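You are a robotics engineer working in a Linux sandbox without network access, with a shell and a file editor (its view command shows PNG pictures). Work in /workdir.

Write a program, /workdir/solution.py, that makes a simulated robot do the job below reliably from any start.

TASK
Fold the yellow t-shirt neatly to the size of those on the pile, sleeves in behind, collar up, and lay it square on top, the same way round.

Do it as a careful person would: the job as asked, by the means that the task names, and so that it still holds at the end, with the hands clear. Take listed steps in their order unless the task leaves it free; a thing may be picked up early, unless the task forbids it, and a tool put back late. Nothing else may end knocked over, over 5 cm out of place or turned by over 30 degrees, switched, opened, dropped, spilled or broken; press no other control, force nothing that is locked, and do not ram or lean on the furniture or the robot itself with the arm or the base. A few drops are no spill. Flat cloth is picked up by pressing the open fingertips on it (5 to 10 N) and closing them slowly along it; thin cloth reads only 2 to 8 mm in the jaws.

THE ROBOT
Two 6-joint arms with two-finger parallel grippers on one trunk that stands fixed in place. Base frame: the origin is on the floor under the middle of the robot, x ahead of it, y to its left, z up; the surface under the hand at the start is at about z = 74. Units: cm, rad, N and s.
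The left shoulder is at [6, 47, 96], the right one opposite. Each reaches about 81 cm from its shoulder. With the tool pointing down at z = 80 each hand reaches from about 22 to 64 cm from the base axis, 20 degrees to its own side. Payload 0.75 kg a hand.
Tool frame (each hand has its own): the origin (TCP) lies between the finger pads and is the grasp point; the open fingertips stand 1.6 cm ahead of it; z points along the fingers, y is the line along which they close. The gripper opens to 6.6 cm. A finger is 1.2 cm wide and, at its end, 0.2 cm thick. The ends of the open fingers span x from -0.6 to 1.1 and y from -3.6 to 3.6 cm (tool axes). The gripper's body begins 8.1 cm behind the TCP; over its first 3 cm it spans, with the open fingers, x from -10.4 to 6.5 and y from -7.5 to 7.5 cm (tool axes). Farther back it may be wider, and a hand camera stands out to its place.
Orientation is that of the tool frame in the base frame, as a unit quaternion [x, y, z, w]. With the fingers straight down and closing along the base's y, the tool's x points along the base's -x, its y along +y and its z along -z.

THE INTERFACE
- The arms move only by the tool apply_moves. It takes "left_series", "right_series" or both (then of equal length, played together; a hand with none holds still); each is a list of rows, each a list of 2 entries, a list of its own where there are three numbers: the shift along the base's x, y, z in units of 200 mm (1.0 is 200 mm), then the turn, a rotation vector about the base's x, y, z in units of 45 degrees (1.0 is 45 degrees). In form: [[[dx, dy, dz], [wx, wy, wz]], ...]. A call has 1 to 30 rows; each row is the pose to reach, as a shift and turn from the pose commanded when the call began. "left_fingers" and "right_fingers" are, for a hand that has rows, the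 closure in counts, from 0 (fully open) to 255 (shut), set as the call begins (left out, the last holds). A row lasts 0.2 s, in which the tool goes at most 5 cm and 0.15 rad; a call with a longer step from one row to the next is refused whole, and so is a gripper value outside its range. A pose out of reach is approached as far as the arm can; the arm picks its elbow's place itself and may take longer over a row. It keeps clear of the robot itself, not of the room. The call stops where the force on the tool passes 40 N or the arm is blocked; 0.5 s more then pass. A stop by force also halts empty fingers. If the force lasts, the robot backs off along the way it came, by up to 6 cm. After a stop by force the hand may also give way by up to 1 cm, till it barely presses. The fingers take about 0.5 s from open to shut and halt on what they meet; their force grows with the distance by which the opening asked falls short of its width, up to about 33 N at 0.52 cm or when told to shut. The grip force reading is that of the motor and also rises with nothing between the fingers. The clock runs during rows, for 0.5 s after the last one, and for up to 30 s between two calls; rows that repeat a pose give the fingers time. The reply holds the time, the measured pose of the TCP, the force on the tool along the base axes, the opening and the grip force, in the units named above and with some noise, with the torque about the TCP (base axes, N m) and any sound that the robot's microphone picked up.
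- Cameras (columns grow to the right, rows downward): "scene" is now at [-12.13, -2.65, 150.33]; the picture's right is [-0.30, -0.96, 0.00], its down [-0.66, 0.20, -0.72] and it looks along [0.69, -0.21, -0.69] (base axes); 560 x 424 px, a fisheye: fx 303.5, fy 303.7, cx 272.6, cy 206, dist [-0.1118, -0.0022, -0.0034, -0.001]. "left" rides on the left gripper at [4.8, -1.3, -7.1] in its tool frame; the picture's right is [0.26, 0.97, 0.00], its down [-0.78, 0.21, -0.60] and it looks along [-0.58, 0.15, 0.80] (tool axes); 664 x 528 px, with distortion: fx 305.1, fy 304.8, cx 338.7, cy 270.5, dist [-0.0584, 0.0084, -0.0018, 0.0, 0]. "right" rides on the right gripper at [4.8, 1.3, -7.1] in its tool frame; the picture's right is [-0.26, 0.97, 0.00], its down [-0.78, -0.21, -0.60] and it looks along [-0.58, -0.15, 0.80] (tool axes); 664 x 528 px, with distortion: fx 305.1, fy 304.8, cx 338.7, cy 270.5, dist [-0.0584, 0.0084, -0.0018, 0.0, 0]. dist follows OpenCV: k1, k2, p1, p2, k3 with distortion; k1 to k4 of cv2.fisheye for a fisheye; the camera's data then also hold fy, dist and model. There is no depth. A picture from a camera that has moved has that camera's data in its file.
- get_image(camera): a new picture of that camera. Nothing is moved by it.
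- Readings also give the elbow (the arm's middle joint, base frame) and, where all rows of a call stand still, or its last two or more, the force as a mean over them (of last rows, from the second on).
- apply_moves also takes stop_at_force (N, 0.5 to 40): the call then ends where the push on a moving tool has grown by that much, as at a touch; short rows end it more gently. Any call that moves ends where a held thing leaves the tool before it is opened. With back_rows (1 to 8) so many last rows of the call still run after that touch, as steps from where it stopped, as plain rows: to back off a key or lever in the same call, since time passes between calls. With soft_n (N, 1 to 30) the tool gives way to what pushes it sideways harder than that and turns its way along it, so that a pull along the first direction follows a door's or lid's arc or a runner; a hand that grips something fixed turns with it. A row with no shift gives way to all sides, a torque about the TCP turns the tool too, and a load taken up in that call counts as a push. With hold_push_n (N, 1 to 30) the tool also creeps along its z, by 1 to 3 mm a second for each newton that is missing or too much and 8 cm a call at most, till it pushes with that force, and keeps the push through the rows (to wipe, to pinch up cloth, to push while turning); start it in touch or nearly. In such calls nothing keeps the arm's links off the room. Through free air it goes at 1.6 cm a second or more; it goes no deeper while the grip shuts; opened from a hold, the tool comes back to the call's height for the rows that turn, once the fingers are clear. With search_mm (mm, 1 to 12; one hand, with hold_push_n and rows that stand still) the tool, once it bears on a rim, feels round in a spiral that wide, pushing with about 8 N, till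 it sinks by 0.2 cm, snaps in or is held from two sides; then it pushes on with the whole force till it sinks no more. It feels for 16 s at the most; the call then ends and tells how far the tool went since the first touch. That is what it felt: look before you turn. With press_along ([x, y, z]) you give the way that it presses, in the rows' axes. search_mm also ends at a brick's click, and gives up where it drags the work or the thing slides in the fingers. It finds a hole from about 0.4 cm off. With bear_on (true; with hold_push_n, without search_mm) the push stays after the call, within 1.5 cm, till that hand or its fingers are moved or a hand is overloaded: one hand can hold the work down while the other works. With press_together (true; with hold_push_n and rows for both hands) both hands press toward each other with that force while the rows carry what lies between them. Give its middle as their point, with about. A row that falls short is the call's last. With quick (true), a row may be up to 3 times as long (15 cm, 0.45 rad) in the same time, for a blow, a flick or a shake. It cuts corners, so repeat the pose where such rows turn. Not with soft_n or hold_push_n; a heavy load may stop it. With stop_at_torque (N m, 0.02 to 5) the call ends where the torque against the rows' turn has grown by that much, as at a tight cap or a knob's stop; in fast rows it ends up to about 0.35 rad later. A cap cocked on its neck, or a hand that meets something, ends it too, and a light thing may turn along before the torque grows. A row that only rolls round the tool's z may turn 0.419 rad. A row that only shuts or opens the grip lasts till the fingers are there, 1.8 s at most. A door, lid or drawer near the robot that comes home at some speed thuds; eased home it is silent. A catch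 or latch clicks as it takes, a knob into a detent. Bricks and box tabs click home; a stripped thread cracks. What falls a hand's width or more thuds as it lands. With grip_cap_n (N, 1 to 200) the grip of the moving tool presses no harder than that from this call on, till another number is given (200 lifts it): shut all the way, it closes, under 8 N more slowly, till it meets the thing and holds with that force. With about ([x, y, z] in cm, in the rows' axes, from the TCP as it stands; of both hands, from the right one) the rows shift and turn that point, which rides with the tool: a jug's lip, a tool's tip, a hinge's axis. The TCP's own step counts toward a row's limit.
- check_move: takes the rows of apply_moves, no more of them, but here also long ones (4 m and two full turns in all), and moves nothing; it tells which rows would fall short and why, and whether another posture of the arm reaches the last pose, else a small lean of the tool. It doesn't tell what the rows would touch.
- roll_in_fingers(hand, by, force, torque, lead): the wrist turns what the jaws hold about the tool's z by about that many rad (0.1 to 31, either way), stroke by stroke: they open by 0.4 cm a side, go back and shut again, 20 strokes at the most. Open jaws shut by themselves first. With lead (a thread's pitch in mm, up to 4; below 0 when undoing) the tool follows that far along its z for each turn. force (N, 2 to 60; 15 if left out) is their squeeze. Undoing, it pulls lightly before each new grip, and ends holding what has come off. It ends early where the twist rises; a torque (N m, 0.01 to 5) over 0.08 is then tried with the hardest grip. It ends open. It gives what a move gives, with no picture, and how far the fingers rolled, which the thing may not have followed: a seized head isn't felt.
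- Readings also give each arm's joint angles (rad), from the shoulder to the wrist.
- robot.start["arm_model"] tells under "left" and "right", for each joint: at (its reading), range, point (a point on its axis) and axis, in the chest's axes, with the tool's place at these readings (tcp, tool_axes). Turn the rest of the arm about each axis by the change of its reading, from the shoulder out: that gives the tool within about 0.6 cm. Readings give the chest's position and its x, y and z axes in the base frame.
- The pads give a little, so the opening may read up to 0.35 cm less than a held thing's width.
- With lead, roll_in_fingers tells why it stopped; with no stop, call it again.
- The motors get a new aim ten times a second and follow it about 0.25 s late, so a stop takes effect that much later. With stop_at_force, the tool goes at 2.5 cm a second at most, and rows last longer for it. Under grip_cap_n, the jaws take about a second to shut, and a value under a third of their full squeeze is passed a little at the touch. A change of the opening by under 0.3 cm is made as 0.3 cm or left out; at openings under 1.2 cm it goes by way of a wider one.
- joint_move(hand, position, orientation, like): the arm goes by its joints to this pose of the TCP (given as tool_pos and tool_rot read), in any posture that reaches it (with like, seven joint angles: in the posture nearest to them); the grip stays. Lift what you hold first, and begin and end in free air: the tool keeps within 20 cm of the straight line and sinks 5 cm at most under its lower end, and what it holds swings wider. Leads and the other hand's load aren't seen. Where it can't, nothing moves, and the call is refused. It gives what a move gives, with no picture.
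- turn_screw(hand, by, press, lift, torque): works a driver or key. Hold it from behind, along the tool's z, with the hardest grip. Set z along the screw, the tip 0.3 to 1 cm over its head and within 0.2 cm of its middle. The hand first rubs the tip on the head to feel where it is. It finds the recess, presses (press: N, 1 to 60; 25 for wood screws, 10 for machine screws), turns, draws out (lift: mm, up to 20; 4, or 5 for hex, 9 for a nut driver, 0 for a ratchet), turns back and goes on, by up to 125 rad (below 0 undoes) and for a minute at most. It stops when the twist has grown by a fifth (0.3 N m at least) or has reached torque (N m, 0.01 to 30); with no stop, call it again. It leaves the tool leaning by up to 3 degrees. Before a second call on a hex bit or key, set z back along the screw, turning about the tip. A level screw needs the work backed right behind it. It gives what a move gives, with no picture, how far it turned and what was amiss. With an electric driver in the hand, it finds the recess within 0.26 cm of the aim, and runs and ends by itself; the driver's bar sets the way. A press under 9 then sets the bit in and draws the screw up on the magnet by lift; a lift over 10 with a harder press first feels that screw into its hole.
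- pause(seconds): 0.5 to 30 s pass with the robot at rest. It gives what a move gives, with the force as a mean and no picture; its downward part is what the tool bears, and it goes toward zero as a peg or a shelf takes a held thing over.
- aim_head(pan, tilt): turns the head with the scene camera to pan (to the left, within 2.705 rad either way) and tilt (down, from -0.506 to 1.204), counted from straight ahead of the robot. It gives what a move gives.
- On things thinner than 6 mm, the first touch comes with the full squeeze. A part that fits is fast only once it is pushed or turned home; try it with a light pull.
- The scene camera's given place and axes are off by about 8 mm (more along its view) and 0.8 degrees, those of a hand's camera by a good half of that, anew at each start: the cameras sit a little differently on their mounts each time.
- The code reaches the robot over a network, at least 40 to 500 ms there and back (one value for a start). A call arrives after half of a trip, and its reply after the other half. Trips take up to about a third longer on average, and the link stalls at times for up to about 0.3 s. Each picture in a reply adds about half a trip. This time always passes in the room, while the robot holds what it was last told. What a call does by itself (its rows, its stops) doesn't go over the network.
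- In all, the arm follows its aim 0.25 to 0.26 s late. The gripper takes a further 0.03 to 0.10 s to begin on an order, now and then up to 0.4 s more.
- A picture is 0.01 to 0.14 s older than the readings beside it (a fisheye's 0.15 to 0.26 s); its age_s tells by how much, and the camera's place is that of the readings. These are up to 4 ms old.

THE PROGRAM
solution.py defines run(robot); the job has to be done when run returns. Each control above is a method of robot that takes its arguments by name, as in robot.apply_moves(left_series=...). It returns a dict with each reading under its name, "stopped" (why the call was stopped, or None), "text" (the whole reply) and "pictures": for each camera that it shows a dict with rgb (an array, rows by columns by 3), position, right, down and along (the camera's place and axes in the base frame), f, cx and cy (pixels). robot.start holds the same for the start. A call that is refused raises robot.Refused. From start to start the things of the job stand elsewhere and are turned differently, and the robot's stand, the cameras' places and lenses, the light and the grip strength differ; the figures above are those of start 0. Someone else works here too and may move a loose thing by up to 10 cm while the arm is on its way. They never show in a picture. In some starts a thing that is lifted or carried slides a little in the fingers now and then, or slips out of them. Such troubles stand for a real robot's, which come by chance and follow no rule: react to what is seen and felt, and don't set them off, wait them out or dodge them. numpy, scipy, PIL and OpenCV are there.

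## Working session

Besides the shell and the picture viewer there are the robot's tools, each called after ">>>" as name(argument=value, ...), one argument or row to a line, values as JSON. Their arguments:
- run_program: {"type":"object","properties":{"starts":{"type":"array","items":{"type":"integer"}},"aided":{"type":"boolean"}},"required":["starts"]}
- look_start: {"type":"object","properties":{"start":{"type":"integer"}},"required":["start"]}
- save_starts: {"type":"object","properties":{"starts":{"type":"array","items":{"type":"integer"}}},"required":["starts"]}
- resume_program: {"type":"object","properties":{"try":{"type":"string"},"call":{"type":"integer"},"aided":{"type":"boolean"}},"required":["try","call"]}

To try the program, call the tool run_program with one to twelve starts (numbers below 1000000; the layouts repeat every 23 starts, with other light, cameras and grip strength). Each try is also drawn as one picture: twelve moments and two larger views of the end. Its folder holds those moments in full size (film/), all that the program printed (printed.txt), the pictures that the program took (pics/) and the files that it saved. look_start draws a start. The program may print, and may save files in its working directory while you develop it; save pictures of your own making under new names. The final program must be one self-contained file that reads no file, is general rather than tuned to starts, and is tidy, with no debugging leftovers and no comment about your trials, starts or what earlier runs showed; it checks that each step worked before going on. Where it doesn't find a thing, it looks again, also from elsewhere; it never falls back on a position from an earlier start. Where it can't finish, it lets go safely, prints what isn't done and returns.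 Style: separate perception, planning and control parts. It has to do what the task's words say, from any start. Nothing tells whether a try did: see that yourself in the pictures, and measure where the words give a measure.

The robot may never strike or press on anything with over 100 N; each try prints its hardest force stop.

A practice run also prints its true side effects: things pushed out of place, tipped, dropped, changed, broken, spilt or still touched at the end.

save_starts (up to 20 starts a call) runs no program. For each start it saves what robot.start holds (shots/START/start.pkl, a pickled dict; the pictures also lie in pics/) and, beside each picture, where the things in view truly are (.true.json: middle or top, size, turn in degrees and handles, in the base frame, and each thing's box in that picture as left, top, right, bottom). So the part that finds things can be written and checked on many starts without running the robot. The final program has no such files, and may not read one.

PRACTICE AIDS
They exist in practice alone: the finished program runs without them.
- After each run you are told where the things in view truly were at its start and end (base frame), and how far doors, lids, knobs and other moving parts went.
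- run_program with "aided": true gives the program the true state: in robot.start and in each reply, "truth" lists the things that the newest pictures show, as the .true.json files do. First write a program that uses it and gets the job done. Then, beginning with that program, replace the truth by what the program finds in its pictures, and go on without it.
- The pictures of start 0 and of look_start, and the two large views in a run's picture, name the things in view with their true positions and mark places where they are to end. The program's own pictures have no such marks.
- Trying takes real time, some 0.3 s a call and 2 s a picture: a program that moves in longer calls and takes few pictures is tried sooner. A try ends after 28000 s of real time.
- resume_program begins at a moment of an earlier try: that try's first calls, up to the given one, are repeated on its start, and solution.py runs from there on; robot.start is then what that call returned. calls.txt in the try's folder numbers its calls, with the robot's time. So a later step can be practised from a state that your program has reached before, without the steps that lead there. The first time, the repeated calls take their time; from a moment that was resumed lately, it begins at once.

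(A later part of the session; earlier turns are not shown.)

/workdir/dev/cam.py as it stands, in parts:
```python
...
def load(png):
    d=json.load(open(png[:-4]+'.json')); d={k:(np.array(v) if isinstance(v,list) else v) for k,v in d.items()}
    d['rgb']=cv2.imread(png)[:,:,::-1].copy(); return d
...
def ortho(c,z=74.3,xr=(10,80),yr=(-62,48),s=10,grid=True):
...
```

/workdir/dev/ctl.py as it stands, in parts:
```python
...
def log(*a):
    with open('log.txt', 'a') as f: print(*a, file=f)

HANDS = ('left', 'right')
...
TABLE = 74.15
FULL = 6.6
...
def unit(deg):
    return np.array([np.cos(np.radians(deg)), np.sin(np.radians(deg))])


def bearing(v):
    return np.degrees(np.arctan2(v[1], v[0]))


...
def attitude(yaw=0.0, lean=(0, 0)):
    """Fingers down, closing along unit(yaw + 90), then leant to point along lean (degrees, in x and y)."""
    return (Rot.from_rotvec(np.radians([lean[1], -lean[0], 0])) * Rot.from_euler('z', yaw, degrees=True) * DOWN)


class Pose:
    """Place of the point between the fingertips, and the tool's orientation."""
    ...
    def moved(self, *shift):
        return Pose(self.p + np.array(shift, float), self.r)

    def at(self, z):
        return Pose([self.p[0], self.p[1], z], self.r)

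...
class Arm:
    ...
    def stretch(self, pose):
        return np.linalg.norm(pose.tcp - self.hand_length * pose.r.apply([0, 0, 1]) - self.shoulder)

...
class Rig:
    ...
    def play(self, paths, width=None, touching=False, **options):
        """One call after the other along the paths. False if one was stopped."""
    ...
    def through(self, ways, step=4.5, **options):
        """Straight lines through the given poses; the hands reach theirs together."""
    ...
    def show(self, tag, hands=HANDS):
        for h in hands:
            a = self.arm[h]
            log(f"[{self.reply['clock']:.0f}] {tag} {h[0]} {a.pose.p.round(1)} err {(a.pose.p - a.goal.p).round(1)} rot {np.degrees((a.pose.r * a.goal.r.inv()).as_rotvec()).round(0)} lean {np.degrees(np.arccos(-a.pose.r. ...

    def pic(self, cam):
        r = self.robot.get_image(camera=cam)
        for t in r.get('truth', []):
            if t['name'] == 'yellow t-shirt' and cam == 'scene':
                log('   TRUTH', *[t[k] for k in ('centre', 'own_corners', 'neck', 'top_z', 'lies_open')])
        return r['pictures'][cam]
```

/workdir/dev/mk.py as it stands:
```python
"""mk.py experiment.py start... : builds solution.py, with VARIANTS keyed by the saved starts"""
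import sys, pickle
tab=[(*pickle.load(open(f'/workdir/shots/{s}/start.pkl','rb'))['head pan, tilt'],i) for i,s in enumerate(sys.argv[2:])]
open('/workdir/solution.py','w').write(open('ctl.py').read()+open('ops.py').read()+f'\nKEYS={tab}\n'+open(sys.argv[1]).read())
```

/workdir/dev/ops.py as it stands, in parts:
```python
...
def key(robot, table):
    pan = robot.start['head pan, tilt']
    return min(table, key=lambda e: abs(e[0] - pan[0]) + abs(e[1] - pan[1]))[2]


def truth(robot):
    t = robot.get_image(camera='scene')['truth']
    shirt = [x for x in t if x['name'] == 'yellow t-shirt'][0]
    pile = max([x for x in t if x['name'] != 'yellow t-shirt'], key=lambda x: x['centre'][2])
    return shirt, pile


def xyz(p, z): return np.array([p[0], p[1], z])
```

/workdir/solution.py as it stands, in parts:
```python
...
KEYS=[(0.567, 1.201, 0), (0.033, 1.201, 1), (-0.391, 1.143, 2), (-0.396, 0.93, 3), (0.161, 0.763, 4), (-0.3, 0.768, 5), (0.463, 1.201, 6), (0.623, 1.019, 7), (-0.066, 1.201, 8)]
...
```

View /workdir/m.png

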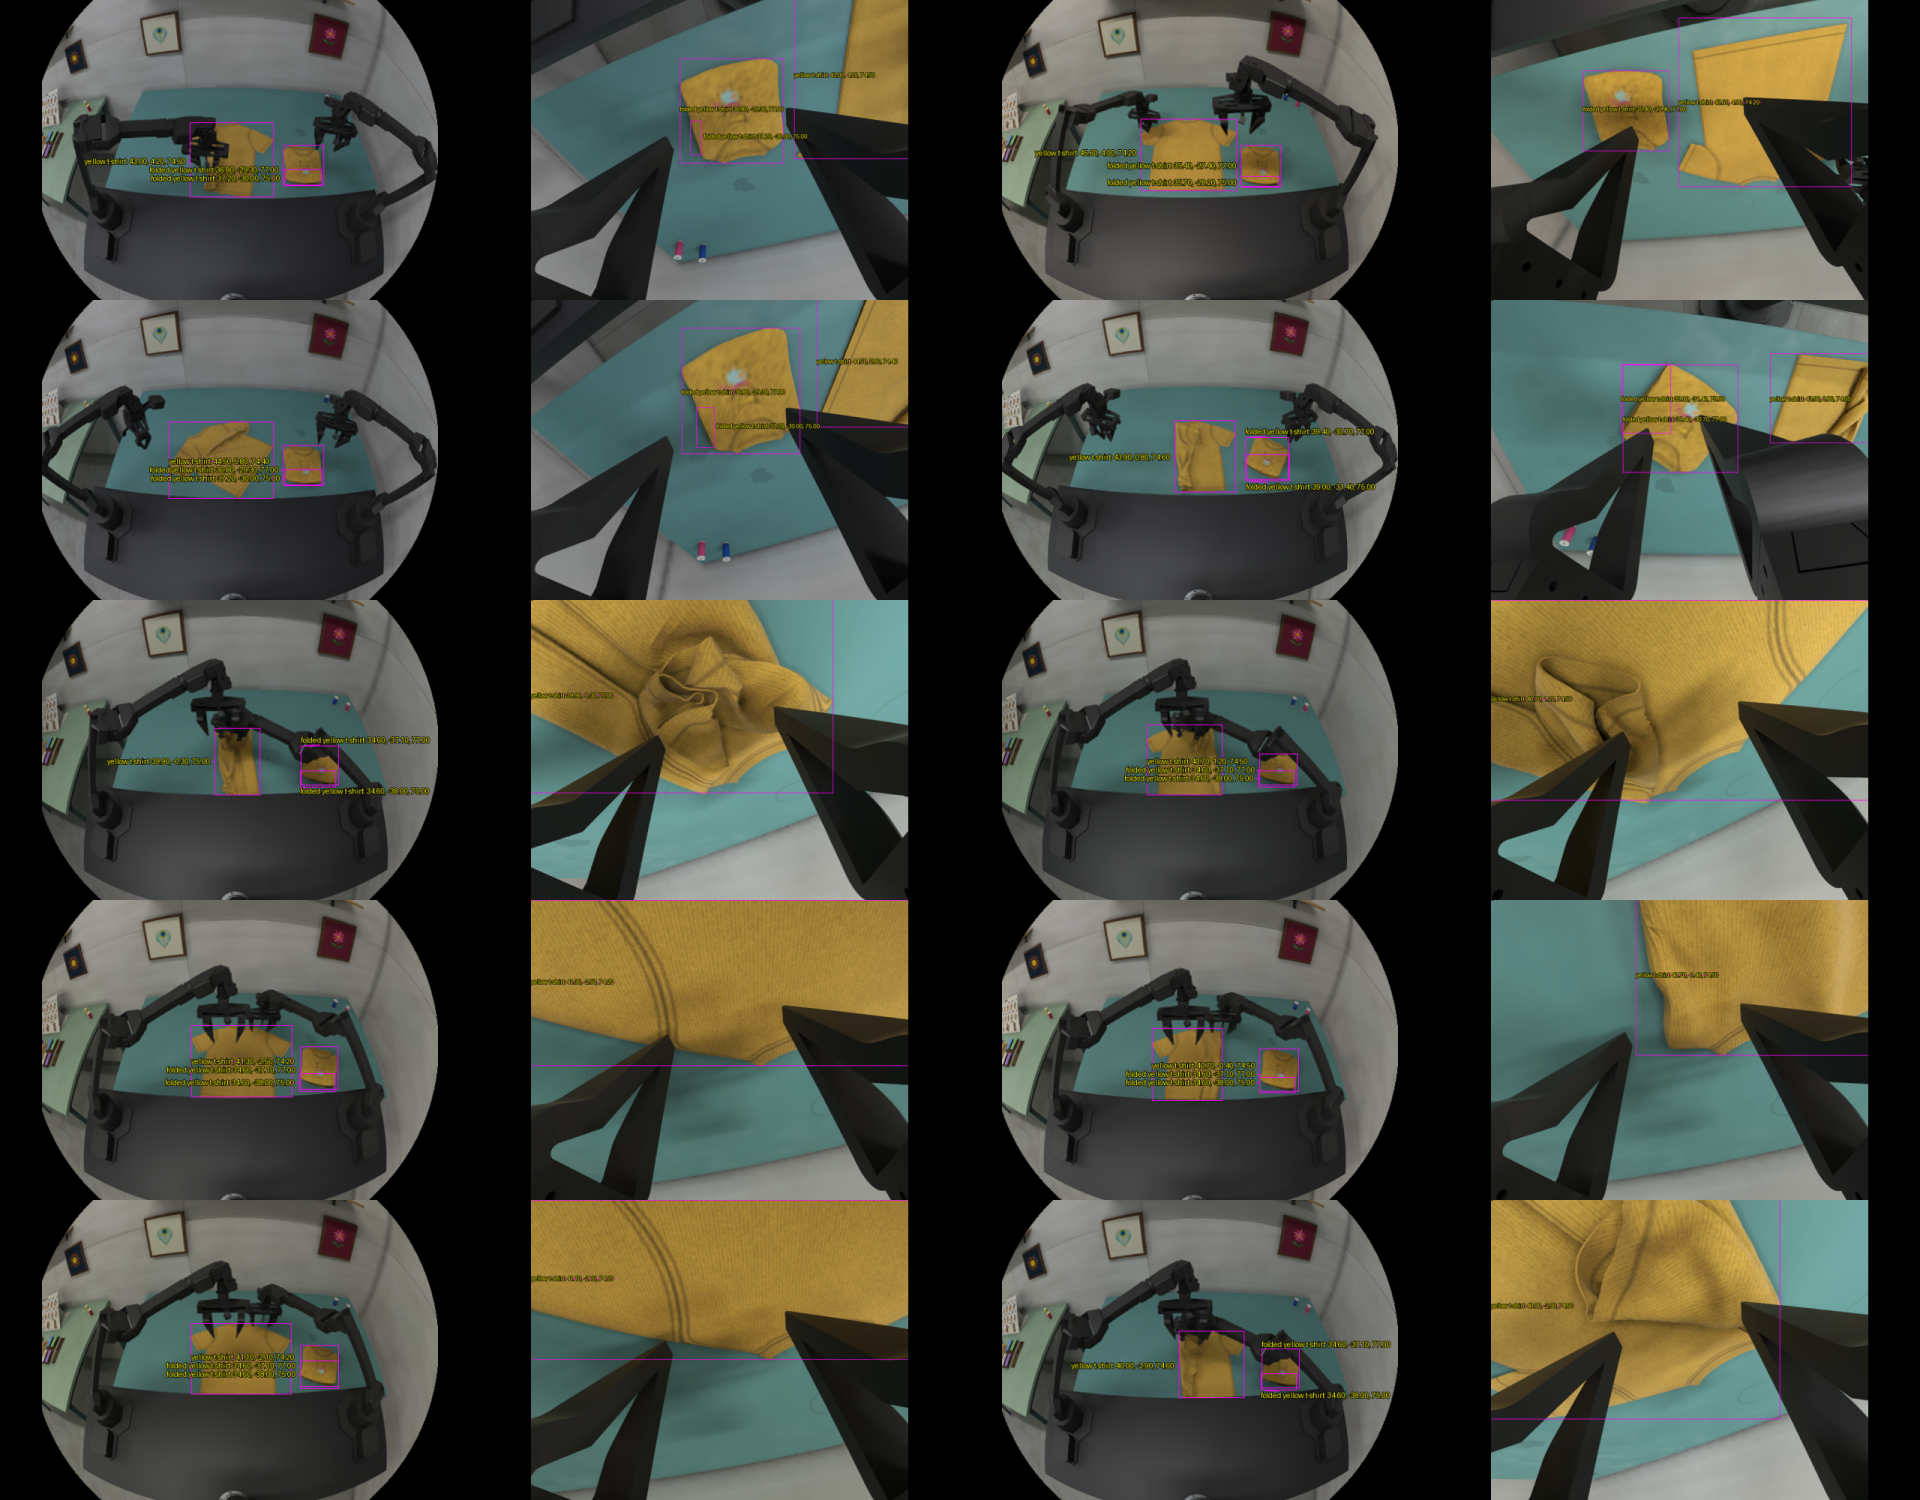

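```bash
cd /workdir; python - <<'E'
import pickle,numpy as np
s=pickle.load(open('shots/0/start.pkl','rb'))
for h in ('left','right'):
    print(h, np.array(s['arm_model'][h]['range']).round(2).tolist())
E
cat > dev/e7.py <<'E'
def grip_pose(b, h, xy, yaw, z=TABLE, slack=25, limit=57.5, lean0=0):
    """Least awkward pose with both fingertips level, closing about along unit(yaw + 90)."""
    arm, best = b.arm[h], None
    for dy in range(-slack, slack + 1, 5):
        for lean in range(-50, 51, 2):
            cost = abs(lean - lean0) + 1.2 * abs(dy)
            if best and cost >= best[0]: continue
            pose = Pose(xyz(xy, z), attitude(yaw + dy, lean * unit(yaw + dy)))
            if arm.stretch(pose) > limit: continue
            body = pose.tcp + pose.r.apply([[x, y, -8.1] for x in (-3.6, 6.5) for y in (-7.3, 7.3)])
            if ((body[:, 0] < 18.2) & (body[:, 2] < 85)).any(): continue
            best = (cost, pose)
    return best[1]


def pinch(b, poses, opening=5, force=7, level=TABLE):
    hs = list(poses)
    b.through({h: [p.at(max(86, min(b.arm[h].goal.p[2], 90))), p.at(level + 5), p.at(level + 0.7)] for h, p in poses.items()}, step=[4.5, 4.5, 2.2], width={h: opening for h in hs}); b.show('above', hs)
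    b.play({h: [poses[h].at(b.arm[h].goal.p[2])] * 4 for h in hs}, hold_push_n=force, press_along=[0, 0, -1]); b.show('press', hs)
    b.play({h: [b.arm[h].goal] * 6 for h in hs}, width={h: 0 for h in hs}, hold_push_n=force, grip_cap_n=30, press_along=[0, 0, -1]); b.show('closed', hs)


def turned(r, outward, deg):
    """r turned so that the fingers point against outward"""
    return Rot.from_rotvec(np.radians(deg) * np.array([-outward[1], outward[0], 0])) * r


def release(b, hs, outward, far=2.5, op=2.5):
    b.play({h: [b.arm[h].goal] for h in hs}, width={h: op for h in hs})
    b.through({h: [b.arm[h].goal.moved(*(outward * far), 0), b.arm[h].goal.moved(*(outward * (far + 1)), 7)] for h in hs}, step=[2.2, 4])


def tuck(b, pts, ends, outward, H, yaws, op=5, lean0=None, level=TABLE, zend=0.8):
    base = {h: grip_pose(b, h, p, yaws[h], lean0=(lean0 or {}).get(h, 0)) for h, p in pts.items()}
    pinch(b, base, op, level=level)
    apex = {h: xyz(ends[h] - outward * H[h], TABLE + H[h] + 0.5) for h in pts}
    b.through({h: [base[h].at(TABLE + 2), Pose(apex[h], base[h].r)] for h in pts}, step=2.2); b.show('up')
    b.pic('scene')
    b.through({h: [Pose(xyz(ends[h] - outward * (H[h] / 2 - 1), TABLE + H[h] / 2), base[h].r), Pose(xyz(ends[h], TABLE + zend), base[h].r)] for h in pts}, step=1.8); b.show('down')
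    release(b, list(pts), outward)


def aside(b):
    b.through({h: [b.arm[h].goal.at(max(84, b.arm[h].goal.p[2])), Pose([32, s * 34, 96], attitude(-s * 20))] for h, s in (('left', 1), ('right', -1))}, width={h: 5 for h in HANDS})
    r = b.robot.get_image(camera='scene')['truth']
    shirt = [x for x in r if x['name'] == 'yellow t-shirt'][0]
    log('   TRUTH', *[shirt[k] for k in ('centre', 'own_corners', 'neck', 'top_z', 'lies_open')])
    return shirt


def run(robot):
    b = Rig(robot); v = key(robot, KEYS); log('variant', v)
    robot.aim_head(pan=0.0, tilt=0.9)
    shirt, pile = truth(robot)
    c = np.array(shirt['own_corners'])[:, :2]; o = (c[0] + c[1]) / 2; ev = (c[1] - c[0]) / np.linalg.norm(c[1] - c[0]); eu = np.array([ev[1], -ev[0]])
    P = lambda u, w: o + u * eu + w * ev
    S = {'left': 1, 'right': -1}
    fv = v % 3
    u0, v0, yw = ((2.0, 12.2, 0), (3.0, 13.0, 90), (2.6, 12.5, 45))[fv]
    u0 = max(u0, 24.8 - o[0]) if fv else u0
    g = {h: grip_pose(b, h, P(u0, s * v0), bearing(eu) - s * yw, slack=0) for h, s in S.items()}
    pinch(b, g, 5 if fv < 2 else 4.5)
    half = v0 - (2, 0, 1)[fv] + 0.5
    a = -8; e = unit(a); n = unit(a + 90); land = np.array([25.0, 8.0]); L = 39.2 - u0 - 1
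    def line(m, z, lean, a=a):
        return {h: Pose(xyz(m + s * half * unit(a + 90), z), attitude(a - s * yw, lean * unit(a))) for h, s in S.items()}
    def go(*ls, **kw): b.through({h: [l[h] for l in ls] for h in S}, **kw)
    go(line(P(u0 + 1, 0), 78, 0, bearing(eu)), line(P(u0 + 8, 0), 94, 10, bearing(eu)), line(land + e * 5, TABLE + L + 3, 15), line(land, TABLE + L + 3, 15), step=[2.5, 3.5, 3.5, 2]); b.show('hang'); b.pic('scene')
    go(line(land + e * 4, TABLE + L - 3, 10), line(land + e * L / 2, TABLE + L / 2 + 1, 0), line(land + e * (L - 2), TABLE + 3, 0), line(land + e * (L + 1), TABLE + 1, 0), step=[2, 2.5, 2.5, 2]); b.show('laid')
    release(b, HANDS, e, far=3, op=3)
    shirt = aside(b)

    def frame(shirt):
        c = np.array(shirt['own_corners'])[:, :2]; neck = np.array(shirt['neck'][:2])
        e = (c[0] + c[1]) / 2 - neck; e /= np.linalg.norm(e)
        return neck, e, np.array([-e[1], e[0]])
    neck, e, n = frame(shirt)
    Q = lambda d, w: neck + d * e + w * n
    a = bearing(e)
    ends = {'left': np.array([30.0, -9.0]), 'right': np.array([56.0, -9.0])}
    pts = {'left': Q(5, -9), 'right': Q(31, -9)}
    tuck(b, pts, ends, unit(-90), {'left': 13.5, 'right': 8}, {'left': a, 'right': a})
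    shirt = aside(b)
    neck = np.array(shirt['neck'][:2]); e, n = unit(0), unit(90)
    pts = {'right': Q(5, 9), 'left': Q(31, 9)}
    tuck(b, pts, {h: p + n * 0.5 for h, p in pts.items()}, n, {'right': 13.5, 'left': 8}, {'left': 0, 'right': 0})
    shirt = aside(b)
    b.through({'left': [Pose([27, 3, 100], attitude(0, (-15, 0)))]}); b.pic('left')
    b.through({'left': [Pose([30, 25, 96], attitude(-45))]})
    neck = np.array(shirt['neck'][:2])
    cv = (v // 3) % 4
    h = 'right'
    if cv < 3:
        pts = {'left': Q(19, 6.5), 'right': Q(19, -6.5)}
        tuck(b, pts, {h: p + e * 1 for h, p in pts.items()}, e, {h: 19 for h in S}, {'left': 90, 'right': -90}, lean0={h: -18 for h in S}, level=TABLE + 0.3, zend=1.3)
        shirt = aside(b)
        b.through({'left': [Pose([27, 3, 100], attitude(0, (-15, 0)))]}); b.pic('left')
        b.through({'left': [Pose([30, 34, 96], attitude(-20))]})
        neck = np.array(shirt['neck'][:2])
        mid = Q((16.5, 18.5, 20)[cv], 0)
    else:
        mid = Q(19, 0)
    pinch(b, {h: grip_pose(b, h, mid, 90, slack=0)}, 5, level=TABLE + 1); b.pic(h)
    b.through({h: [b.arm[h].goal.moved(-1, 0, 3), Pose(xyz(mid + [-12, -3], 98), attitude(90))]}, step=2); b.show('up', [h]); b.pic('scene')
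    e = unit(pile['yaw'] + 90); pc = np.array(pile['centre'][:2]); py = bearing(e) - 90
    over = xyz(pc + e * 12, 100); st = b.arm[h].goal.p
    b.through({h: [Pose(st + (over - st) * k, attitude(90 + (py - 90) * k)) for k in (0.33, 0.67, 1)]}, step=3); b.show('over', [h]); b.pic('scene')
    b.through({h: [Pose(xyz(pc + e * 9, 96), attitude(py)), Pose(xyz(pc + e * 1, 88.5), attitude(py)), Pose(xyz(pc - e * 8.5, 79.6), attitude(py))]}, step=1.5); b.show('laid', [h]); b.pic('scene'); b.pic(h)
    release(b, [h], -e, op=3)
    b.through({h: [Pose(xyz(pc - e * 8, 100), attitude(bearing(e), -e * 10))]}, width={h: FULL}); b.pic(h)
    aside(b)
E
cd dev; python mk.py e7.py 29 52 75 98 121 144 167 190 213 236 259 6; cd ..
```

```text
left [[-3.05, 3.05], [-1.82, 1.22], [0.0, 0.0], [0.03, 3.11], [-3.05, 3.05], [-1.83, 2.2], [-3.05, 3.05]]
right [[-3.05, 3.05], [-1.82, 1.22], [0.0, 0.0], [0.03, 3.11], [-3.05, 3.05], [-1.83, 2.2], [-3.05, 3.05]]
```

>>> run_program(
  starts=[29,52,75,98,121,144,167,190,213,236,259,6],
  aided=true,
)

```text
start 29: the program crashed; ended at 40 s after 22 calls; force stops 0; side effects: none; picture: runs/012_start29/film.png
truly, at the start (base frame, cm): yellow t-shirt middle [45.6, 4.0, 74.2], its own corners (two of the hem, then the upper outer ends) [[25.1, -11.1, 74.2], [25.1, 19.1, 74.3], [55.7, 27.0, 74.3], [55.7, -19.0, 74.3]], the middle of its top edge [63.6, 4.0, 74.2], 100% lying open; folded yellow t-shirt middle [36.8, -29.3, 77.0], turned -95.0 degrees; folded yellow t-shirt middle [37.2, -30.0, 75.0], turned -98.0 degrees
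truly, at the end (base frame, cm): yellow t-shirt middle [49.2, 5.0, 74.5], its own corners (two of the hem, then the upper outer ends) [[66.4, -11.6, 75.6], [63.7, 13.3, 75.3], [44.3, 23.5, 74.1], [35.9, -11.2, 74.2]], the middle of its top edge [32.3, 8.9, 74.2], 90% lying open; folded yellow t-shirt middle [36.8, -29.3, 77.0], turned -95.0 degrees; folded yellow t-shirt middle [37.2, -30.0, 75.0], turned -98.0 degrees
Traceback (most recent call last):
  File "solution.py", line 332, in run
    tuck(b, pts, {h: p + n * 0.5 for h, p in pts.items()}, n, {'right': 13.5, 'left': 8}, {'left': 0, 'right': 0})
    ~~~~^^^^^^^^^^^^^^^^^^^^^^^^^^^^^^^^^^^^^^^^^^^^^^^^^^^^^^^^^^^^^^^^^^^^^^^^^^^^^^^^^^^^^^^^^^^^^^^^^^^^^^^^^^
  File "solution.py", line 280, in tuck
    base = {h: grip_pose(b, h, p, yaws[h], lean0=(lean0 or {}).get(h, 0)) for h, p in pts.items()}
               ~~~~~~~~~^^^^^^^^^^^^^^^^^^^^^^^^^^^^^^^^^^^^^^^^^^^^^^^^^
  File "solution.py", line 259, in grip_pose
    return best[1]
           ~~~~^^^
TypeError: 'NoneType' object is not subscriptable

start 52: the program crashed; ended at 40 s after 22 calls; force stops 0; side effects: none; picture: runs/012_start52/film.png
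truly, at the start (base frame, cm): yellow t-shirt middle [45.6, 4.0, 74.2], its own corners (two of the hem, then the upper outer ends) [[25.1, -11.1, 74.2], [25.1, 19.1, 74.3], [55.7, 27.0, 74.3], [55.7, -19.0, 74.3]], the middle of its top edge [63.6, 4.0, 74.2], 100% lying open; folded yellow t-shirt middle [36.8, -29.3, 77.0], turned -95.0 degrees; folded yellow t-shirt middle [37.2, -30.0, 75.0], turned -98.0 degrees
truly, at the end (base frame, cm): yellow t-shirt middle [46.8, 5.7, 74.4], its own corners (two of the hem, then the upper outer ends) [[59.2, -11.7, 74.7], [62.7, 17.1, 75.1], [40.4, 28.7, 74.8], [32.1, -8.6, 75.5]], the middle of its top edge [29.6, 8.4, 74.2], 91% lying open; folded yellow t-shirt middle [36.8, -29.3, 77.0], turned -95.0 degrees; folded yellow t-shirt middle [37.2, -30.0, 75.0], turned -98.0 degrees
Traceback (most recent call last):
  File "solution.py", line 332, in run
    tuck(b, pts, {h: p + n * 0.5 for h, p in pts.items()}, n, {'right': 13.5, 'left': 8}, {'left': 0, 'right': 0})
    ~~~~^^^^^^^^^^^^^^^^^^^^^^^^^^^^^^^^^^^^^^^^^^^^^^^^^^^^^^^^^^^^^^^^^^^^^^^^^^^^^^^^^^^^^^^^^^^^^^^^^^^^^^^^^^
  File "solution.py", line 280, in tuck
    base = {h: grip_pose(b, h, p, yaws[h], lean0=(lean0 or {}).get(h, 0)) for h, p in pts.items()}
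               ~~~~~~~~~^^^^^^^^^^^^^^^^^^^^^^^^^^^^^^^^^^^^^^^^^^^^^^^^^
  File "solution.py", line 259, in grip_pose
    return best[1]
           ~~~~^^^
TypeError: 'NoneType' object is not subscriptable

start 75: the program crashed; ended at 99 s after 48 calls; force stops 1, the hardest at 40 N; side effects: none; picture: runs/012_start75/film.png
truly, at the start (base frame, cm): yellow t-shirt middle [45.6, 4.0, 74.2], its own corners (two of the hem, then the upper outer ends) [[25.1, -11.1, 74.2], [25.1, 19.1, 74.3], [55.7, 27.0, 74.3], [55.7, -19.0, 74.3]], the middle of its top edge [63.6, 4.0, 74.2], 100% lying open; folded yellow t-shirt middle [36.8, -29.3, 77.0], turned -95.0 degrees; folded yellow t-shirt middle [37.2, -30.0, 75.0], turned -98.0 degrees
truly, at the end (base frame, cm): yellow t-shirt middle [40.2, 2.8, 75.9], its own corners (two of the hem, then the upper outer ends) [[35.6, 0.8, 74.6], [33.5, 2.3, 75.1], [42.2, 7.4, 74.1], [39.8, -6.1, 74.1]], the middle of its top edge [31.4, 8.8, 76.0], 28% lying open; folded yellow t-shirt middle [36.8, -29.3, 77.0], turned -95.0 degrees; folded yellow t-shirt middle [37.2, -30.0, 75.0], turned -98.0 degrees
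Traceback (most recent call last):
  File "solution.py", line 349, in run
    pinch(b, {h: grip_pose(b, h, mid, 90, slack=0)}, 5, level=TABLE + 1); b.pic(h)
                 ~~~~~~~~~^^^^^^^^^^^^^^^^^^^^^^^^
  File "solution.py", line 259, in grip_pose
    return best[1]
           ~~~~^^^
TypeError: 'NoneType' object is not subscriptable

start 98: the program crashed; ended at 47 s after 22 calls; force stops 0; side effects: none; picture: runs/012_start98/film.png
truly, at the start (base frame, cm): yellow t-shirt middle [45.6, 4.0, 74.2], its own corners (two of the hem, then the upper outer ends) [[25.1, -11.1, 74.2], [25.1, 19.1, 74.3], [55.7, 27.0, 74.3], [55.7, -19.0, 74.3]], the middle of its top edge [63.6, 4.0, 74.2], 100% lying open; folded yellow t-shirt middle [36.8, -29.3, 77.0], turned -95.0 degrees; folded yellow t-shirt middle [37.2, -30.0, 75.0], turned -98.0 degrees
truly, at the end (base frame, cm): yellow t-shirt middle [49.4, 5.1, 74.6], its own corners (two of the hem, then the upper outer ends) [[62.1, -10.4, 76.3], [63.8, 15.0, 74.6], [42.3, 25.3, 75.3], [34.8, -11.8, 75.0]], the middle of its top edge [32.8, 8.8, 74.2], 85% lying open; folded yellow t-shirt middle [36.8, -29.3, 77.0], turned -95.0 degrees; folded yellow t-shirt middle [37.2, -30.0, 75.0], turned -98.0 degrees
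Traceback (most recent call last):
  File "solution.py", line 332, in run
    tuck(b, pts, {h: p + n * 0.5 for h, p in pts.items()}, n, {'right': 13.5, 'left': 8}, {'left': 0, 'right': 0})
    ~~~~^^^^^^^^^^^^^^^^^^^^^^^^^^^^^^^^^^^^^^^^^^^^^^^^^^^^^^^^^^^^^^^^^^^^^^^^^^^^^^^^^^^^^^^^^^^^^^^^^^^^^^^^^^
  File "solution.py", line 280, in tuck
    base = {h: grip_pose(b, h, p, yaws[h], lean0=(lean0 or {}).get(h, 0)) for h, p in pts.items()}
               ~~~~~~~~~^^^^^^^^^^^^^^^^^^^^^^^^^^^^^^^^^^^^^^^^^^^^^^^^^
  File "solution.py", line 259, in grip_pose
    return best[1]
           ~~~~^^^
TypeError: 'NoneType' object is not subscriptable

start 121: the program crashed; ended at 38 s after 22 calls; force stops 0; side effects: none; picture: runs/012_start121/film.png
truly, at the start (base frame, cm): yellow t-shirt middle [45.6, 4.0, 74.2], its own corners (two of the hem, then the upper outer ends) [[25.1, -11.1, 74.2], [25.1, 19.1, 74.3], [55.7, 27.0, 74.3], [55.7, -19.0, 74.3]], the middle of its top edge [63.6, 4.0, 74.2], 100% lying open; folded yellow t-shirt middle [36.8, -29.3, 77.0], turned -95.0 degrees; folded yellow t-shirt middle [37.2, -30.0, 75.0], turned -98.0 degrees
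truly, at the end (base frame, cm): yellow t-shirt middle [46.9, 5.6, 74.4], its own corners (two of the hem, then the upper outer ends) [[58.8, -11.5, 75.2], [63.8, 16.8, 76.0], [37.8, 22.5, 76.5], [33.1, -14.4, 74.4]], the middle of its top edge [30.0, 9.1, 74.2], 90% lying open; folded yellow t-shirt middle [36.8, -29.3, 77.0], turned -95.0 degrees; folded yellow t-shirt middle [37.2, -30.0, 75.0], turned -98.0 degrees
Traceback (most recent call last):
  File "solution.py", line 332, in run
    tuck(b, pts, {h: p + n * 0.5 for h, p in pts.items()}, n, {'right': 13.5, 'left': 8}, {'left': 0, 'right': 0})
    ~~~~^^^^^^^^^^^^^^^^^^^^^^^^^^^^^^^^^^^^^^^^^^^^^^^^^^^^^^^^^^^^^^^^^^^^^^^^^^^^^^^^^^^^^^^^^^^^^^^^^^^^^^^^^^
  File "solution.py", line 280, in tuck
    base = {h: grip_pose(b, h, p, yaws[h], lean0=(lean0 or {}).get(h, 0)) for h, p in pts.items()}
               ~~~~~~~~~^^^^^^^^^^^^^^^^^^^^^^^^^^^^^^^^^^^^^^^^^^^^^^^^^
  File "solution.py", line 259, in grip_pose
    return best[1]
           ~~~~^^^
TypeError: 'NoneType' object is not subscriptable

start 144: the program ran to its end; ended at 137 s after 65 calls; force stops 1, the hardest at 40 N; side effects: none; picture: runs/012_start144/film.png
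truly, at the start (base frame, cm): yellow t-shirt middle [45.6, 4.0, 74.2], its own corners (two of the hem, then the upper outer ends) [[25.1, -11.1, 74.2], [25.1, 19.1, 74.3], [55.7, 27.0, 74.3], [55.7, -19.0, 74.3]], the middle of its top edge [63.6, 4.0, 74.2], 100% lying open; folded yellow t-shirt middle [36.8, -29.3, 77.0], turned -95.0 degrees; folded yellow t-shirt middle [37.2, -30.0, 75.0], turned -98.0 degrees
truly, at the end (base frame, cm): yellow t-shirt middle [36.2, -1.7, 75.9], its own corners (two of the hem, then the upper outer ends) [[39.5, -15.2, 76.6], [35.4, 0.2, 76.9], [36.0, 9.2, 74.1], [28.7, -8.9, 74.3]], the middle of its top edge [30.1, -3.2, 74.2], 29% lying open; folded yellow t-shirt middle [36.8, -29.3, 77.0], turned -95.0 degrees; folded yellow t-shirt middle [37.2, -30.0, 75.0], turned -98.0 degrees

start 167: the program crashed; ended at 38 s after 22 calls; force stops 0; side effects: none; picture: runs/012_start167/film.png
truly, at the start (base frame, cm): yellow t-shirt middle [45.6, 4.0, 74.2], its own corners (two of the hem, then the upper outer ends) [[25.1, -11.1, 74.2], [25.1, 19.1, 74.3], [55.7, 27.0, 74.3], [55.7, -19.0, 74.3]], the middle of its top edge [63.6, 4.0, 74.2], 100% lying open; folded yellow t-shirt middle [36.8, -29.3, 77.0], turned -95.0 degrees; folded yellow t-shirt middle [37.2, -30.0, 75.0], turned -98.0 degrees
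truly, at the end (base frame, cm): yellow t-shirt middle [49.7, 5.1, 74.6], its own corners (two of the hem, then the upper outer ends) [[62.7, -9.1, 76.9], [64.2, 14.9, 74.7], [41.7, 22.1, 74.6], [34.5, -10.8, 74.3]], the middle of its top edge [33.0, 9.5, 74.2], 85% lying open; folded yellow t-shirt middle [36.8, -29.3, 77.0], turned -95.0 degrees; folded yellow t-shirt middle [37.2, -30.0, 75.0], turned -98.0 degrees
Traceback (most recent call last):
  File "solution.py", line 332, in run
    tuck(b, pts, {h: p + n * 0.5 for h, p in pts.items()}, n, {'right': 13.5, 'left': 8}, {'left': 0, 'right': 0})
    ~~~~^^^^^^^^^^^^^^^^^^^^^^^^^^^^^^^^^^^^^^^^^^^^^^^^^^^^^^^^^^^^^^^^^^^^^^^^^^^^^^^^^^^^^^^^^^^^^^^^^^^^^^^^^^
  File "solution.py", line 280, in tuck
    base = {h: grip_pose(b, h, p, yaws[h], lean0=(lean0 or {}).get(h, 0)) for h, p in pts.items()}
               ~~~~~~~~~^^^^^^^^^^^^^^^^^^^^^^^^^^^^^^^^^^^^^^^^^^^^^^^^^
  File "solution.py", line 259, in grip_pose
    return best[1]
           ~~~~^^^
TypeError: 'NoneType' object is not subscriptable

start 190: the program crashed; ended at 42 s after 22 calls; force stops 0; side effects: none; picture: runs/012_start190/film.png
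truly, at the start (base frame, cm): yellow t-shirt middle [45.6, 4.0, 74.2], its own corners (two of the hem, then the upper outer ends) [[25.1, -11.1, 74.2], [25.1, 19.1, 74.3], [55.7, 27.0, 74.3], [55.7, -19.0, 74.3]], the middle of its top edge [63.6, 4.0, 74.2], 100% lying open; folded yellow t-shirt middle [36.8, -29.3, 77.0], turned -95.0 degrees; folded yellow t-shirt middle [37.2, -30.0, 75.0], turned -98.0 degrees
truly, at the end (base frame, cm): yellow t-shirt middle [46.9, 4.7, 74.4], its own corners (two of the hem, then the upper outer ends) [[58.9, -12.7, 75.7], [63.1, 15.2, 75.1], [40.4, 27.5, 74.6], [32.1, -13.3, 74.4]], the middle of its top edge [29.7, 8.3, 74.2], 93% lying open; folded yellow t-shirt middle [36.8, -29.3, 77.0], turned -95.0 degrees; folded yellow t-shirt middle [37.2, -30.0, 75.0], turned -98.0 degrees
Traceback (most recent call last):
  File "solution.py", line 332, in run
    tuck(b, pts, {h: p + n * 0.5 for h, p in pts.items()}, n, {'right': 13.5, 'left': 8}, {'left': 0, 'right': 0})
    ~~~~^^^^^^^^^^^^^^^^^^^^^^^^^^^^^^^^^^^^^^^^^^^^^^^^^^^^^^^^^^^^^^^^^^^^^^^^^^^^^^^^^^^^^^^^^^^^^^^^^^^^^^^^^^
  File "solution.py", line 280, in tuck
    base = {h: grip_pose(b, h, p, yaws[h], lean0=(lean0 or {}).get(h, 0)) for h, p in pts.items()}
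               ~~~~~~~~~^^^^^^^^^^^^^^^^^^^^^^^^^^^^^^^^^^^^^^^^^^^^^^^^^
  File "solution.py", line 259, in grip_pose
    return best[1]
           ~~~~^^^
TypeError: 'NoneType' object is not subscriptable

start 213: the program crashed; ended at 86 s after 48 calls; force stops 1, the hardest at 40 N; side effects: none; picture: runs/012_start213/film.png
truly, at the start (base frame, cm): yellow t-shirt middle [45.6, 4.0, 74.2], its own corners (two of the hem, then the upper outer ends) [[25.1, -11.1, 74.2], [25.1, 19.1, 74.3], [55.7, 27.0, 74.3], [55.7, -19.0, 74.3]], the middle of its top edge [63.6, 4.0, 74.2], 100% lying open; folded yellow t-shirt middle [36.8, -29.3, 77.0], turned -95.0 degrees; folded yellow t-shirt middle [37.2, -30.0, 75.0], turned -98.0 degrees
truly, at the end (base frame, cm): yellow t-shirt middle [40.5, 5.7, 75.7], its own corners (two of the hem, then the upper outer ends) [[38.2, -5.7, 74.2], [35.0, 5.3, 74.2], [39.6, 8.1, 74.1], [30.1, -2.7, 75.4]], the middle of its top edge [31.6, 13.2, 74.2], 31% lying open; folded yellow t-shirt middle [36.8, -29.3, 77.0], turned -95.0 degrees; folded yellow t-shirt middle [37.2, -30.0, 75.0], turned -98.0 degrees
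Traceback (most recent call last):
  File "solution.py", line 349, in run
    pinch(b, {h: grip_pose(b, h, mid, 90, slack=0)}, 5, level=TABLE + 1); b.pic(h)
                 ~~~~~~~~~^^^^^^^^^^^^^^^^^^^^^^^^
  File "solution.py", line 259, in grip_pose
    return best[1]
           ~~~~^^^
TypeError: 'NoneType' object is not subscriptable

start 236: the program crashed; ended at 40 s after 22 calls; force stops 0; side effects: none; picture: runs/012_start236/film.png
truly, at the start (base frame, cm): yellow t-shirt middle [45.6, 4.0, 74.2], its own corners (two of the hem, then the upper outer ends) [[25.1, -11.1, 74.2], [25.1, 19.1, 74.3], [55.7, 27.0, 74.3], [55.7, -19.0, 74.3]], the middle of its top edge [63.6, 4.0, 74.2], 100% lying open; folded yellow t-shirt middle [36.8, -29.3, 77.0], turned -95.0 degrees; folded yellow t-shirt middle [37.2, -30.0, 75.0], turned -98.0 degrees
truly, at the end (base frame, cm): yellow t-shirt middle [49.3, 5.9, 74.5], its own corners (two of the hem, then the upper outer ends) [[66.0, -10.5, 75.9], [63.9, 13.5, 75.3], [41.3, 21.8, 74.1], [34.2, -10.2, 74.9]], the middle of its top edge [32.5, 10.4, 74.2], 90% lying open; folded yellow t-shirt middle [36.8, -29.3, 77.0], turned -95.0 degrees; folded yellow t-shirt middle [37.2, -30.0, 75.0], turned -98.0 degrees
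Traceback (most recent call last):
  File "solution.py", line 332, in run
    tuck(b, pts, {h: p + n * 0.5 for h, p in pts.items()}, n, {'right': 13.5, 'left': 8}, {'left': 0, 'right': 0})
    ~~~~^^^^^^^^^^^^^^^^^^^^^^^^^^^^^^^^^^^^^^^^^^^^^^^^^^^^^^^^^^^^^^^^^^^^^^^^^^^^^^^^^^^^^^^^^^^^^^^^^^^^^^^^^^
  File "solution.py", line 280, in tuck
    base = {h: grip_pose(b, h, p, yaws[h], lean0=(lean0 or {}).get(h, 0)) for h, p in pts.items()}
               ~~~~~~~~~^^^^^^^^^^^^^^^^^^^^^^^^^^^^^^^^^^^^^^^^^^^^^^^^^
  File "solution.py", line 259, in grip_pose
    return best[1]
           ~~~~^^^
TypeError: 'NoneType' object is not subscriptable

start 259: the program crashed; ended at 48 s after 22 calls; force stops 0; side effects: none; picture: runs/012_start259/film.png
truly, at the start (base frame, cm): yellow t-shirt middle [45.6, 4.0, 74.2], its own corners (two of the hem, then the upper outer ends) [[25.1, -11.1, 74.2], [25.1, 19.1, 74.3], [55.7, 27.0, 74.3], [55.7, -19.0, 74.3]], the middle of its top edge [63.6, 4.0, 74.2], 100% lying open; folded yellow t-shirt middle [36.8, -29.3, 77.0], turned -95.0 degrees; folded yellow t-shirt middle [37.2, -30.0, 75.0], turned -98.0 degrees
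truly, at the end (base frame, cm): yellow t-shirt middle [46.1, 6.0, 74.4], its own corners (two of the hem, then the upper outer ends) [[60.2, -10.9, 75.9], [62.4, 16.9, 75.0], [41.0, 29.4, 74.8], [33.2, -6.4, 77.6]], the middle of its top edge [29.1, 8.7, 74.2], 90% lying open; folded yellow t-shirt middle [36.8, -29.3, 77.0], turned -95.0 degrees; folded yellow t-shirt middle [37.2, -30.0, 75.0], turned -98.0 degrees
Traceback (most recent call last):
  File "solution.py", line 332, in run
    tuck(b, pts, {h: p + n * 0.5 for h, p in pts.items()}, n, {'right': 13.5, 'left': 8}, {'left': 0, 'right': 0})
    ~~~~^^^^^^^^^^^^^^^^^^^^^^^^^^^^^^^^^^^^^^^^^^^^^^^^^^^^^^^^^^^^^^^^^^^^^^^^^^^^^^^^^^^^^^^^^^^^^^^^^^^^^^^^^^
  File "solution.py", line 280, in tuck
    base = {h: grip_pose(b, h, p, yaws[h], lean0=(lean0 or {}).get(h, 0)) for h, p in pts.items()}
               ~~~~~~~~~^^^^^^^^^^^^^^^^^^^^^^^^^^^^^^^^^^^^^^^^^^^^^^^^^
  File "solution.py", line 259, in grip_pose
    return best[1]
           ~~~~^^^
TypeError: 'NoneType' object is not subscriptable

start 6: the program ran to its end; ended at 89 s after 52 calls; force stops 0; side effects: none; picture: runs/012_start6/film.png
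truly, at the start (base frame, cm): yellow t-shirt middle [45.6, 4.0, 74.2], its own corners (two of the hem, then the upper outer ends) [[25.1, -11.1, 74.2], [25.1, 19.1, 74.3], [55.7, 27.0, 74.3], [55.7, -19.0, 74.3]], the middle of its top edge [63.6, 4.0, 74.2], 100% lying open; folded yellow t-shirt middle [36.8, -29.3, 77.0], turned -95.0 degrees; folded yellow t-shirt middle [37.2, -30.0, 75.0], turned -98.0 degrees
truly, at the end (base frame, cm): yellow t-shirt middle [45.7, 4.0, 74.6], its own corners (two of the hem, then the upper outer ends) [[59.4, -11.8, 77.4], [63.8, 14.1, 77.4], [40.7, 21.6, 74.1], [32.9, -11.6, 74.1]], the middle of its top edge [28.9, 6.4, 74.2], 83% lying open; folded yellow t-shirt middle [36.8, -29.3, 77.0], turned -95.0 degrees; folded yellow t-shirt middle [37.2, -30.0, 75.0], turned -98.0 degrees
```

```bash
cd /workdir; cat runs/012_start29/log.txt | cut -c1-170; cat > dev/om.py <<'E'
"""om.py cols scale xr0 xr1 yr0 yr1 z files... : ortho montage"""
import sys, cv2, numpy as np, os
sys.path.insert(0,'/workdir/dev'); from cam import *
a=sys.argv; cols=int(a[1]); s=float(a[2]); xr=(float(a[3]),float(a[4])); yr=(float(a[5]),float(a[6])); z=float(a[7])
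ims=[]
for f in a[8:]:
    im=ortho(load(f),z,xr,yr,s); cv2.putText(im,f.split('start')[1].replace('/pics/',' ')[:-4],(25,im.shape[0]-6),0,0.5,(0,0,255),2); ims.append(im)
while len(ims)%cols: ims.append(np.zeros_like(ims[0]))
cv2.imwrite('/workdir/m.png',np.vstack([np.hstack(ims[i:i+cols]) for i in range(0,len(ims),cols)]))
E
ls runs/012_start29/pics | grep png | tr '\n' ' '; python dev/om.py 4 7 18 75 -32 38 74.3 $(for s in 29 98 167 236 52 121 190 259 75 144 213 6; do ls runs/012_start$s/pics/*scene.png | sed -n 4p; done)
```

```text
variant 0
[4] above l [26.7 16.6 74.8] err [-0.4  0.4 -0. ] rot [ 0. -0. -0.] lean 0 Fz 2.7 w 5.0
[4] above r [26.7 -8.7 74.7] err [-0.4 -0.5 -0.1] rot [-0.  0. -0.] lean 0 Fz 1.9 w 5.0
[6] press l [26.7 16.5 74.4] err [0. 0. 0.] rot [ 0.  0. -0.] lean 0 Fz 13.5 w 4.93
[6] press r [27.  -8.3 74.2] err [0. 0. 0.] rot [-0.  0. -0.] lean 0 Fz 13.5 w 5.04
[8] closed l [26.9 16.  74.3] err [0. 0. 0.] rot [-1. -0.  0.] lean 1 Fz 9.4 w 0.42
[8] closed r [27.1 -7.9 74.2] err [0. 0. 0.] rot [ 1. -0.  0.] lean 1 Fz 8.0 w 0.49
[12] hang l [ 26.7  18.4 113.2] err [ 0.2 -0.2 -0.1] rot [ 1.  1. -0.] lean 14 Fz 2.6 w 0.38
[12] hang r [ 23.9  -2.3 112.9] err [ 0.4  0.3 -0.4] rot [-2. -0.  0.] lean 18 Fz -0.9 w 0.45
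   TRUTH [25.8, 8.6, 95.9] [[22.3, -2.1, 112.3], [26.0, 20.0, 112.3], [24.1, 24.9, 84.9], [17.8, -2.9, 84.5]] [26.0, 8.9, 78.2] 114.6 0.16
[18] laid l [62.9 13.5 74.9] err [-0.5  0.1 -0.3] rot [-1.  1.  0.] lean 21 Fz 6.4 w 0.38
[18] laid r [59.6 -8.4 74.8] err [-0.7 -0.6 -0.4] rot [ 1.  2. -0.] lean 22 Fz 2.1 w 0.45
   TRUTH [49.2, 5.0, 74.5] [[66.4, -11.6, 75.6], [63.7, 13.3, 75.3], [44.3, 23.5, 74.1], [35.9, -11.2, 74.2]] [32.3, 8.9, 74.2] 77.2 0.9
STOP stopped in row 11 (left hand): the arm was blocked (arm near the other arm); the commanded pose is now the measured one
[27] above l [34.1  4.7 89.3] err [0. 0. 0.] rot [0. 0. 0.] lean 2 Fz -0.2 w 4.97
[27] above r [ 55.1 -12.3  88.6] err [0. 0. 0.] rot [0. 0. 0.] lean 33 Fz -1.1 w 4.97
[29] press l [35.4 -0.8 89.1] err [0. 0. 0.] rot [-2. -1.  1.] lean 2 Fz 1.9 w 4.97
[29] press r [60.6 -7.7 89.1] err [0. 0. 0.] rot [ 1. -2. -0.] lean 43 Fz 0.8 w 4.97
[31] closed l [35.3 -0.9 88.1] err [0. 0. 0.] rot [-0.  0.  0.] lean 0 Fz 1.2 w 0.0
[31] closed r [60.7 -7.6 87.9] err [0. 0. 0.] rot [-0. -0. -0.] lean 42 Fz 1.5 w 0.0
[35] up l [29.3  5.1 85.1] err [-0.7  0.6 -3.1] rot [ 4.  3. -0.] lean 5 Fz -8.8 w 0.0
[35] up r [56.5 -1.4 83.5] err [ 0.5 -0.4  0.8] rot [ 0.  0. -1.] lean 42 Fz -1.2 w 0.0
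   TRUTH [49.2, 5.0, 74.5] [[66.4, -11.6, 75.6], [63.7, 13.3, 75.3], [44.3, 23.5, 74.1], [35.9, -11.2, 74.2]] [32.3, 8.9, 74.2] 77.2 0.9
STOP left hand out of reach, approached as far as the arm can: row 2 (row 2: the arm would meet the other arm; short by 1.6 cm and 0.0 rad)
[36] down l [29.   3.  86.5] err [0. 0. 0.] rot [0. 0. 0.] lean 1 Fz -16.7 w 0.0
[36] down r [56.8 -2.6 84.4] err [0. 0. 0.] rot [0. 0. 0.] lean 44 Fz 0.1 w 0.0
STOP left hand out of reach, approached as far as the arm can: row 2 (row 2: the arm would meet the other arm; short by 0.8 cm and 0.0 rad)
STOP right hand out of reach, approached as far as the arm can: row 1 (row 1: the arm would meet the other arm; short by 3.4 cm and 0.017 rad)
   TRUTH [49.2, 5.0, 74.5] [[66.4, -11.6, 75.6], [63.7, 13.3, 75.3], [44.3, 23.5, 74.1], [35.9, -11.2, 74.2]] [32.3, 8.9, 74.2] 77.2 0.9
000_left.png 000_right.png 000_scene.png 002_scene.png 008_scene.png 015_scene.png 021_scene.png 026_scene.png 
```

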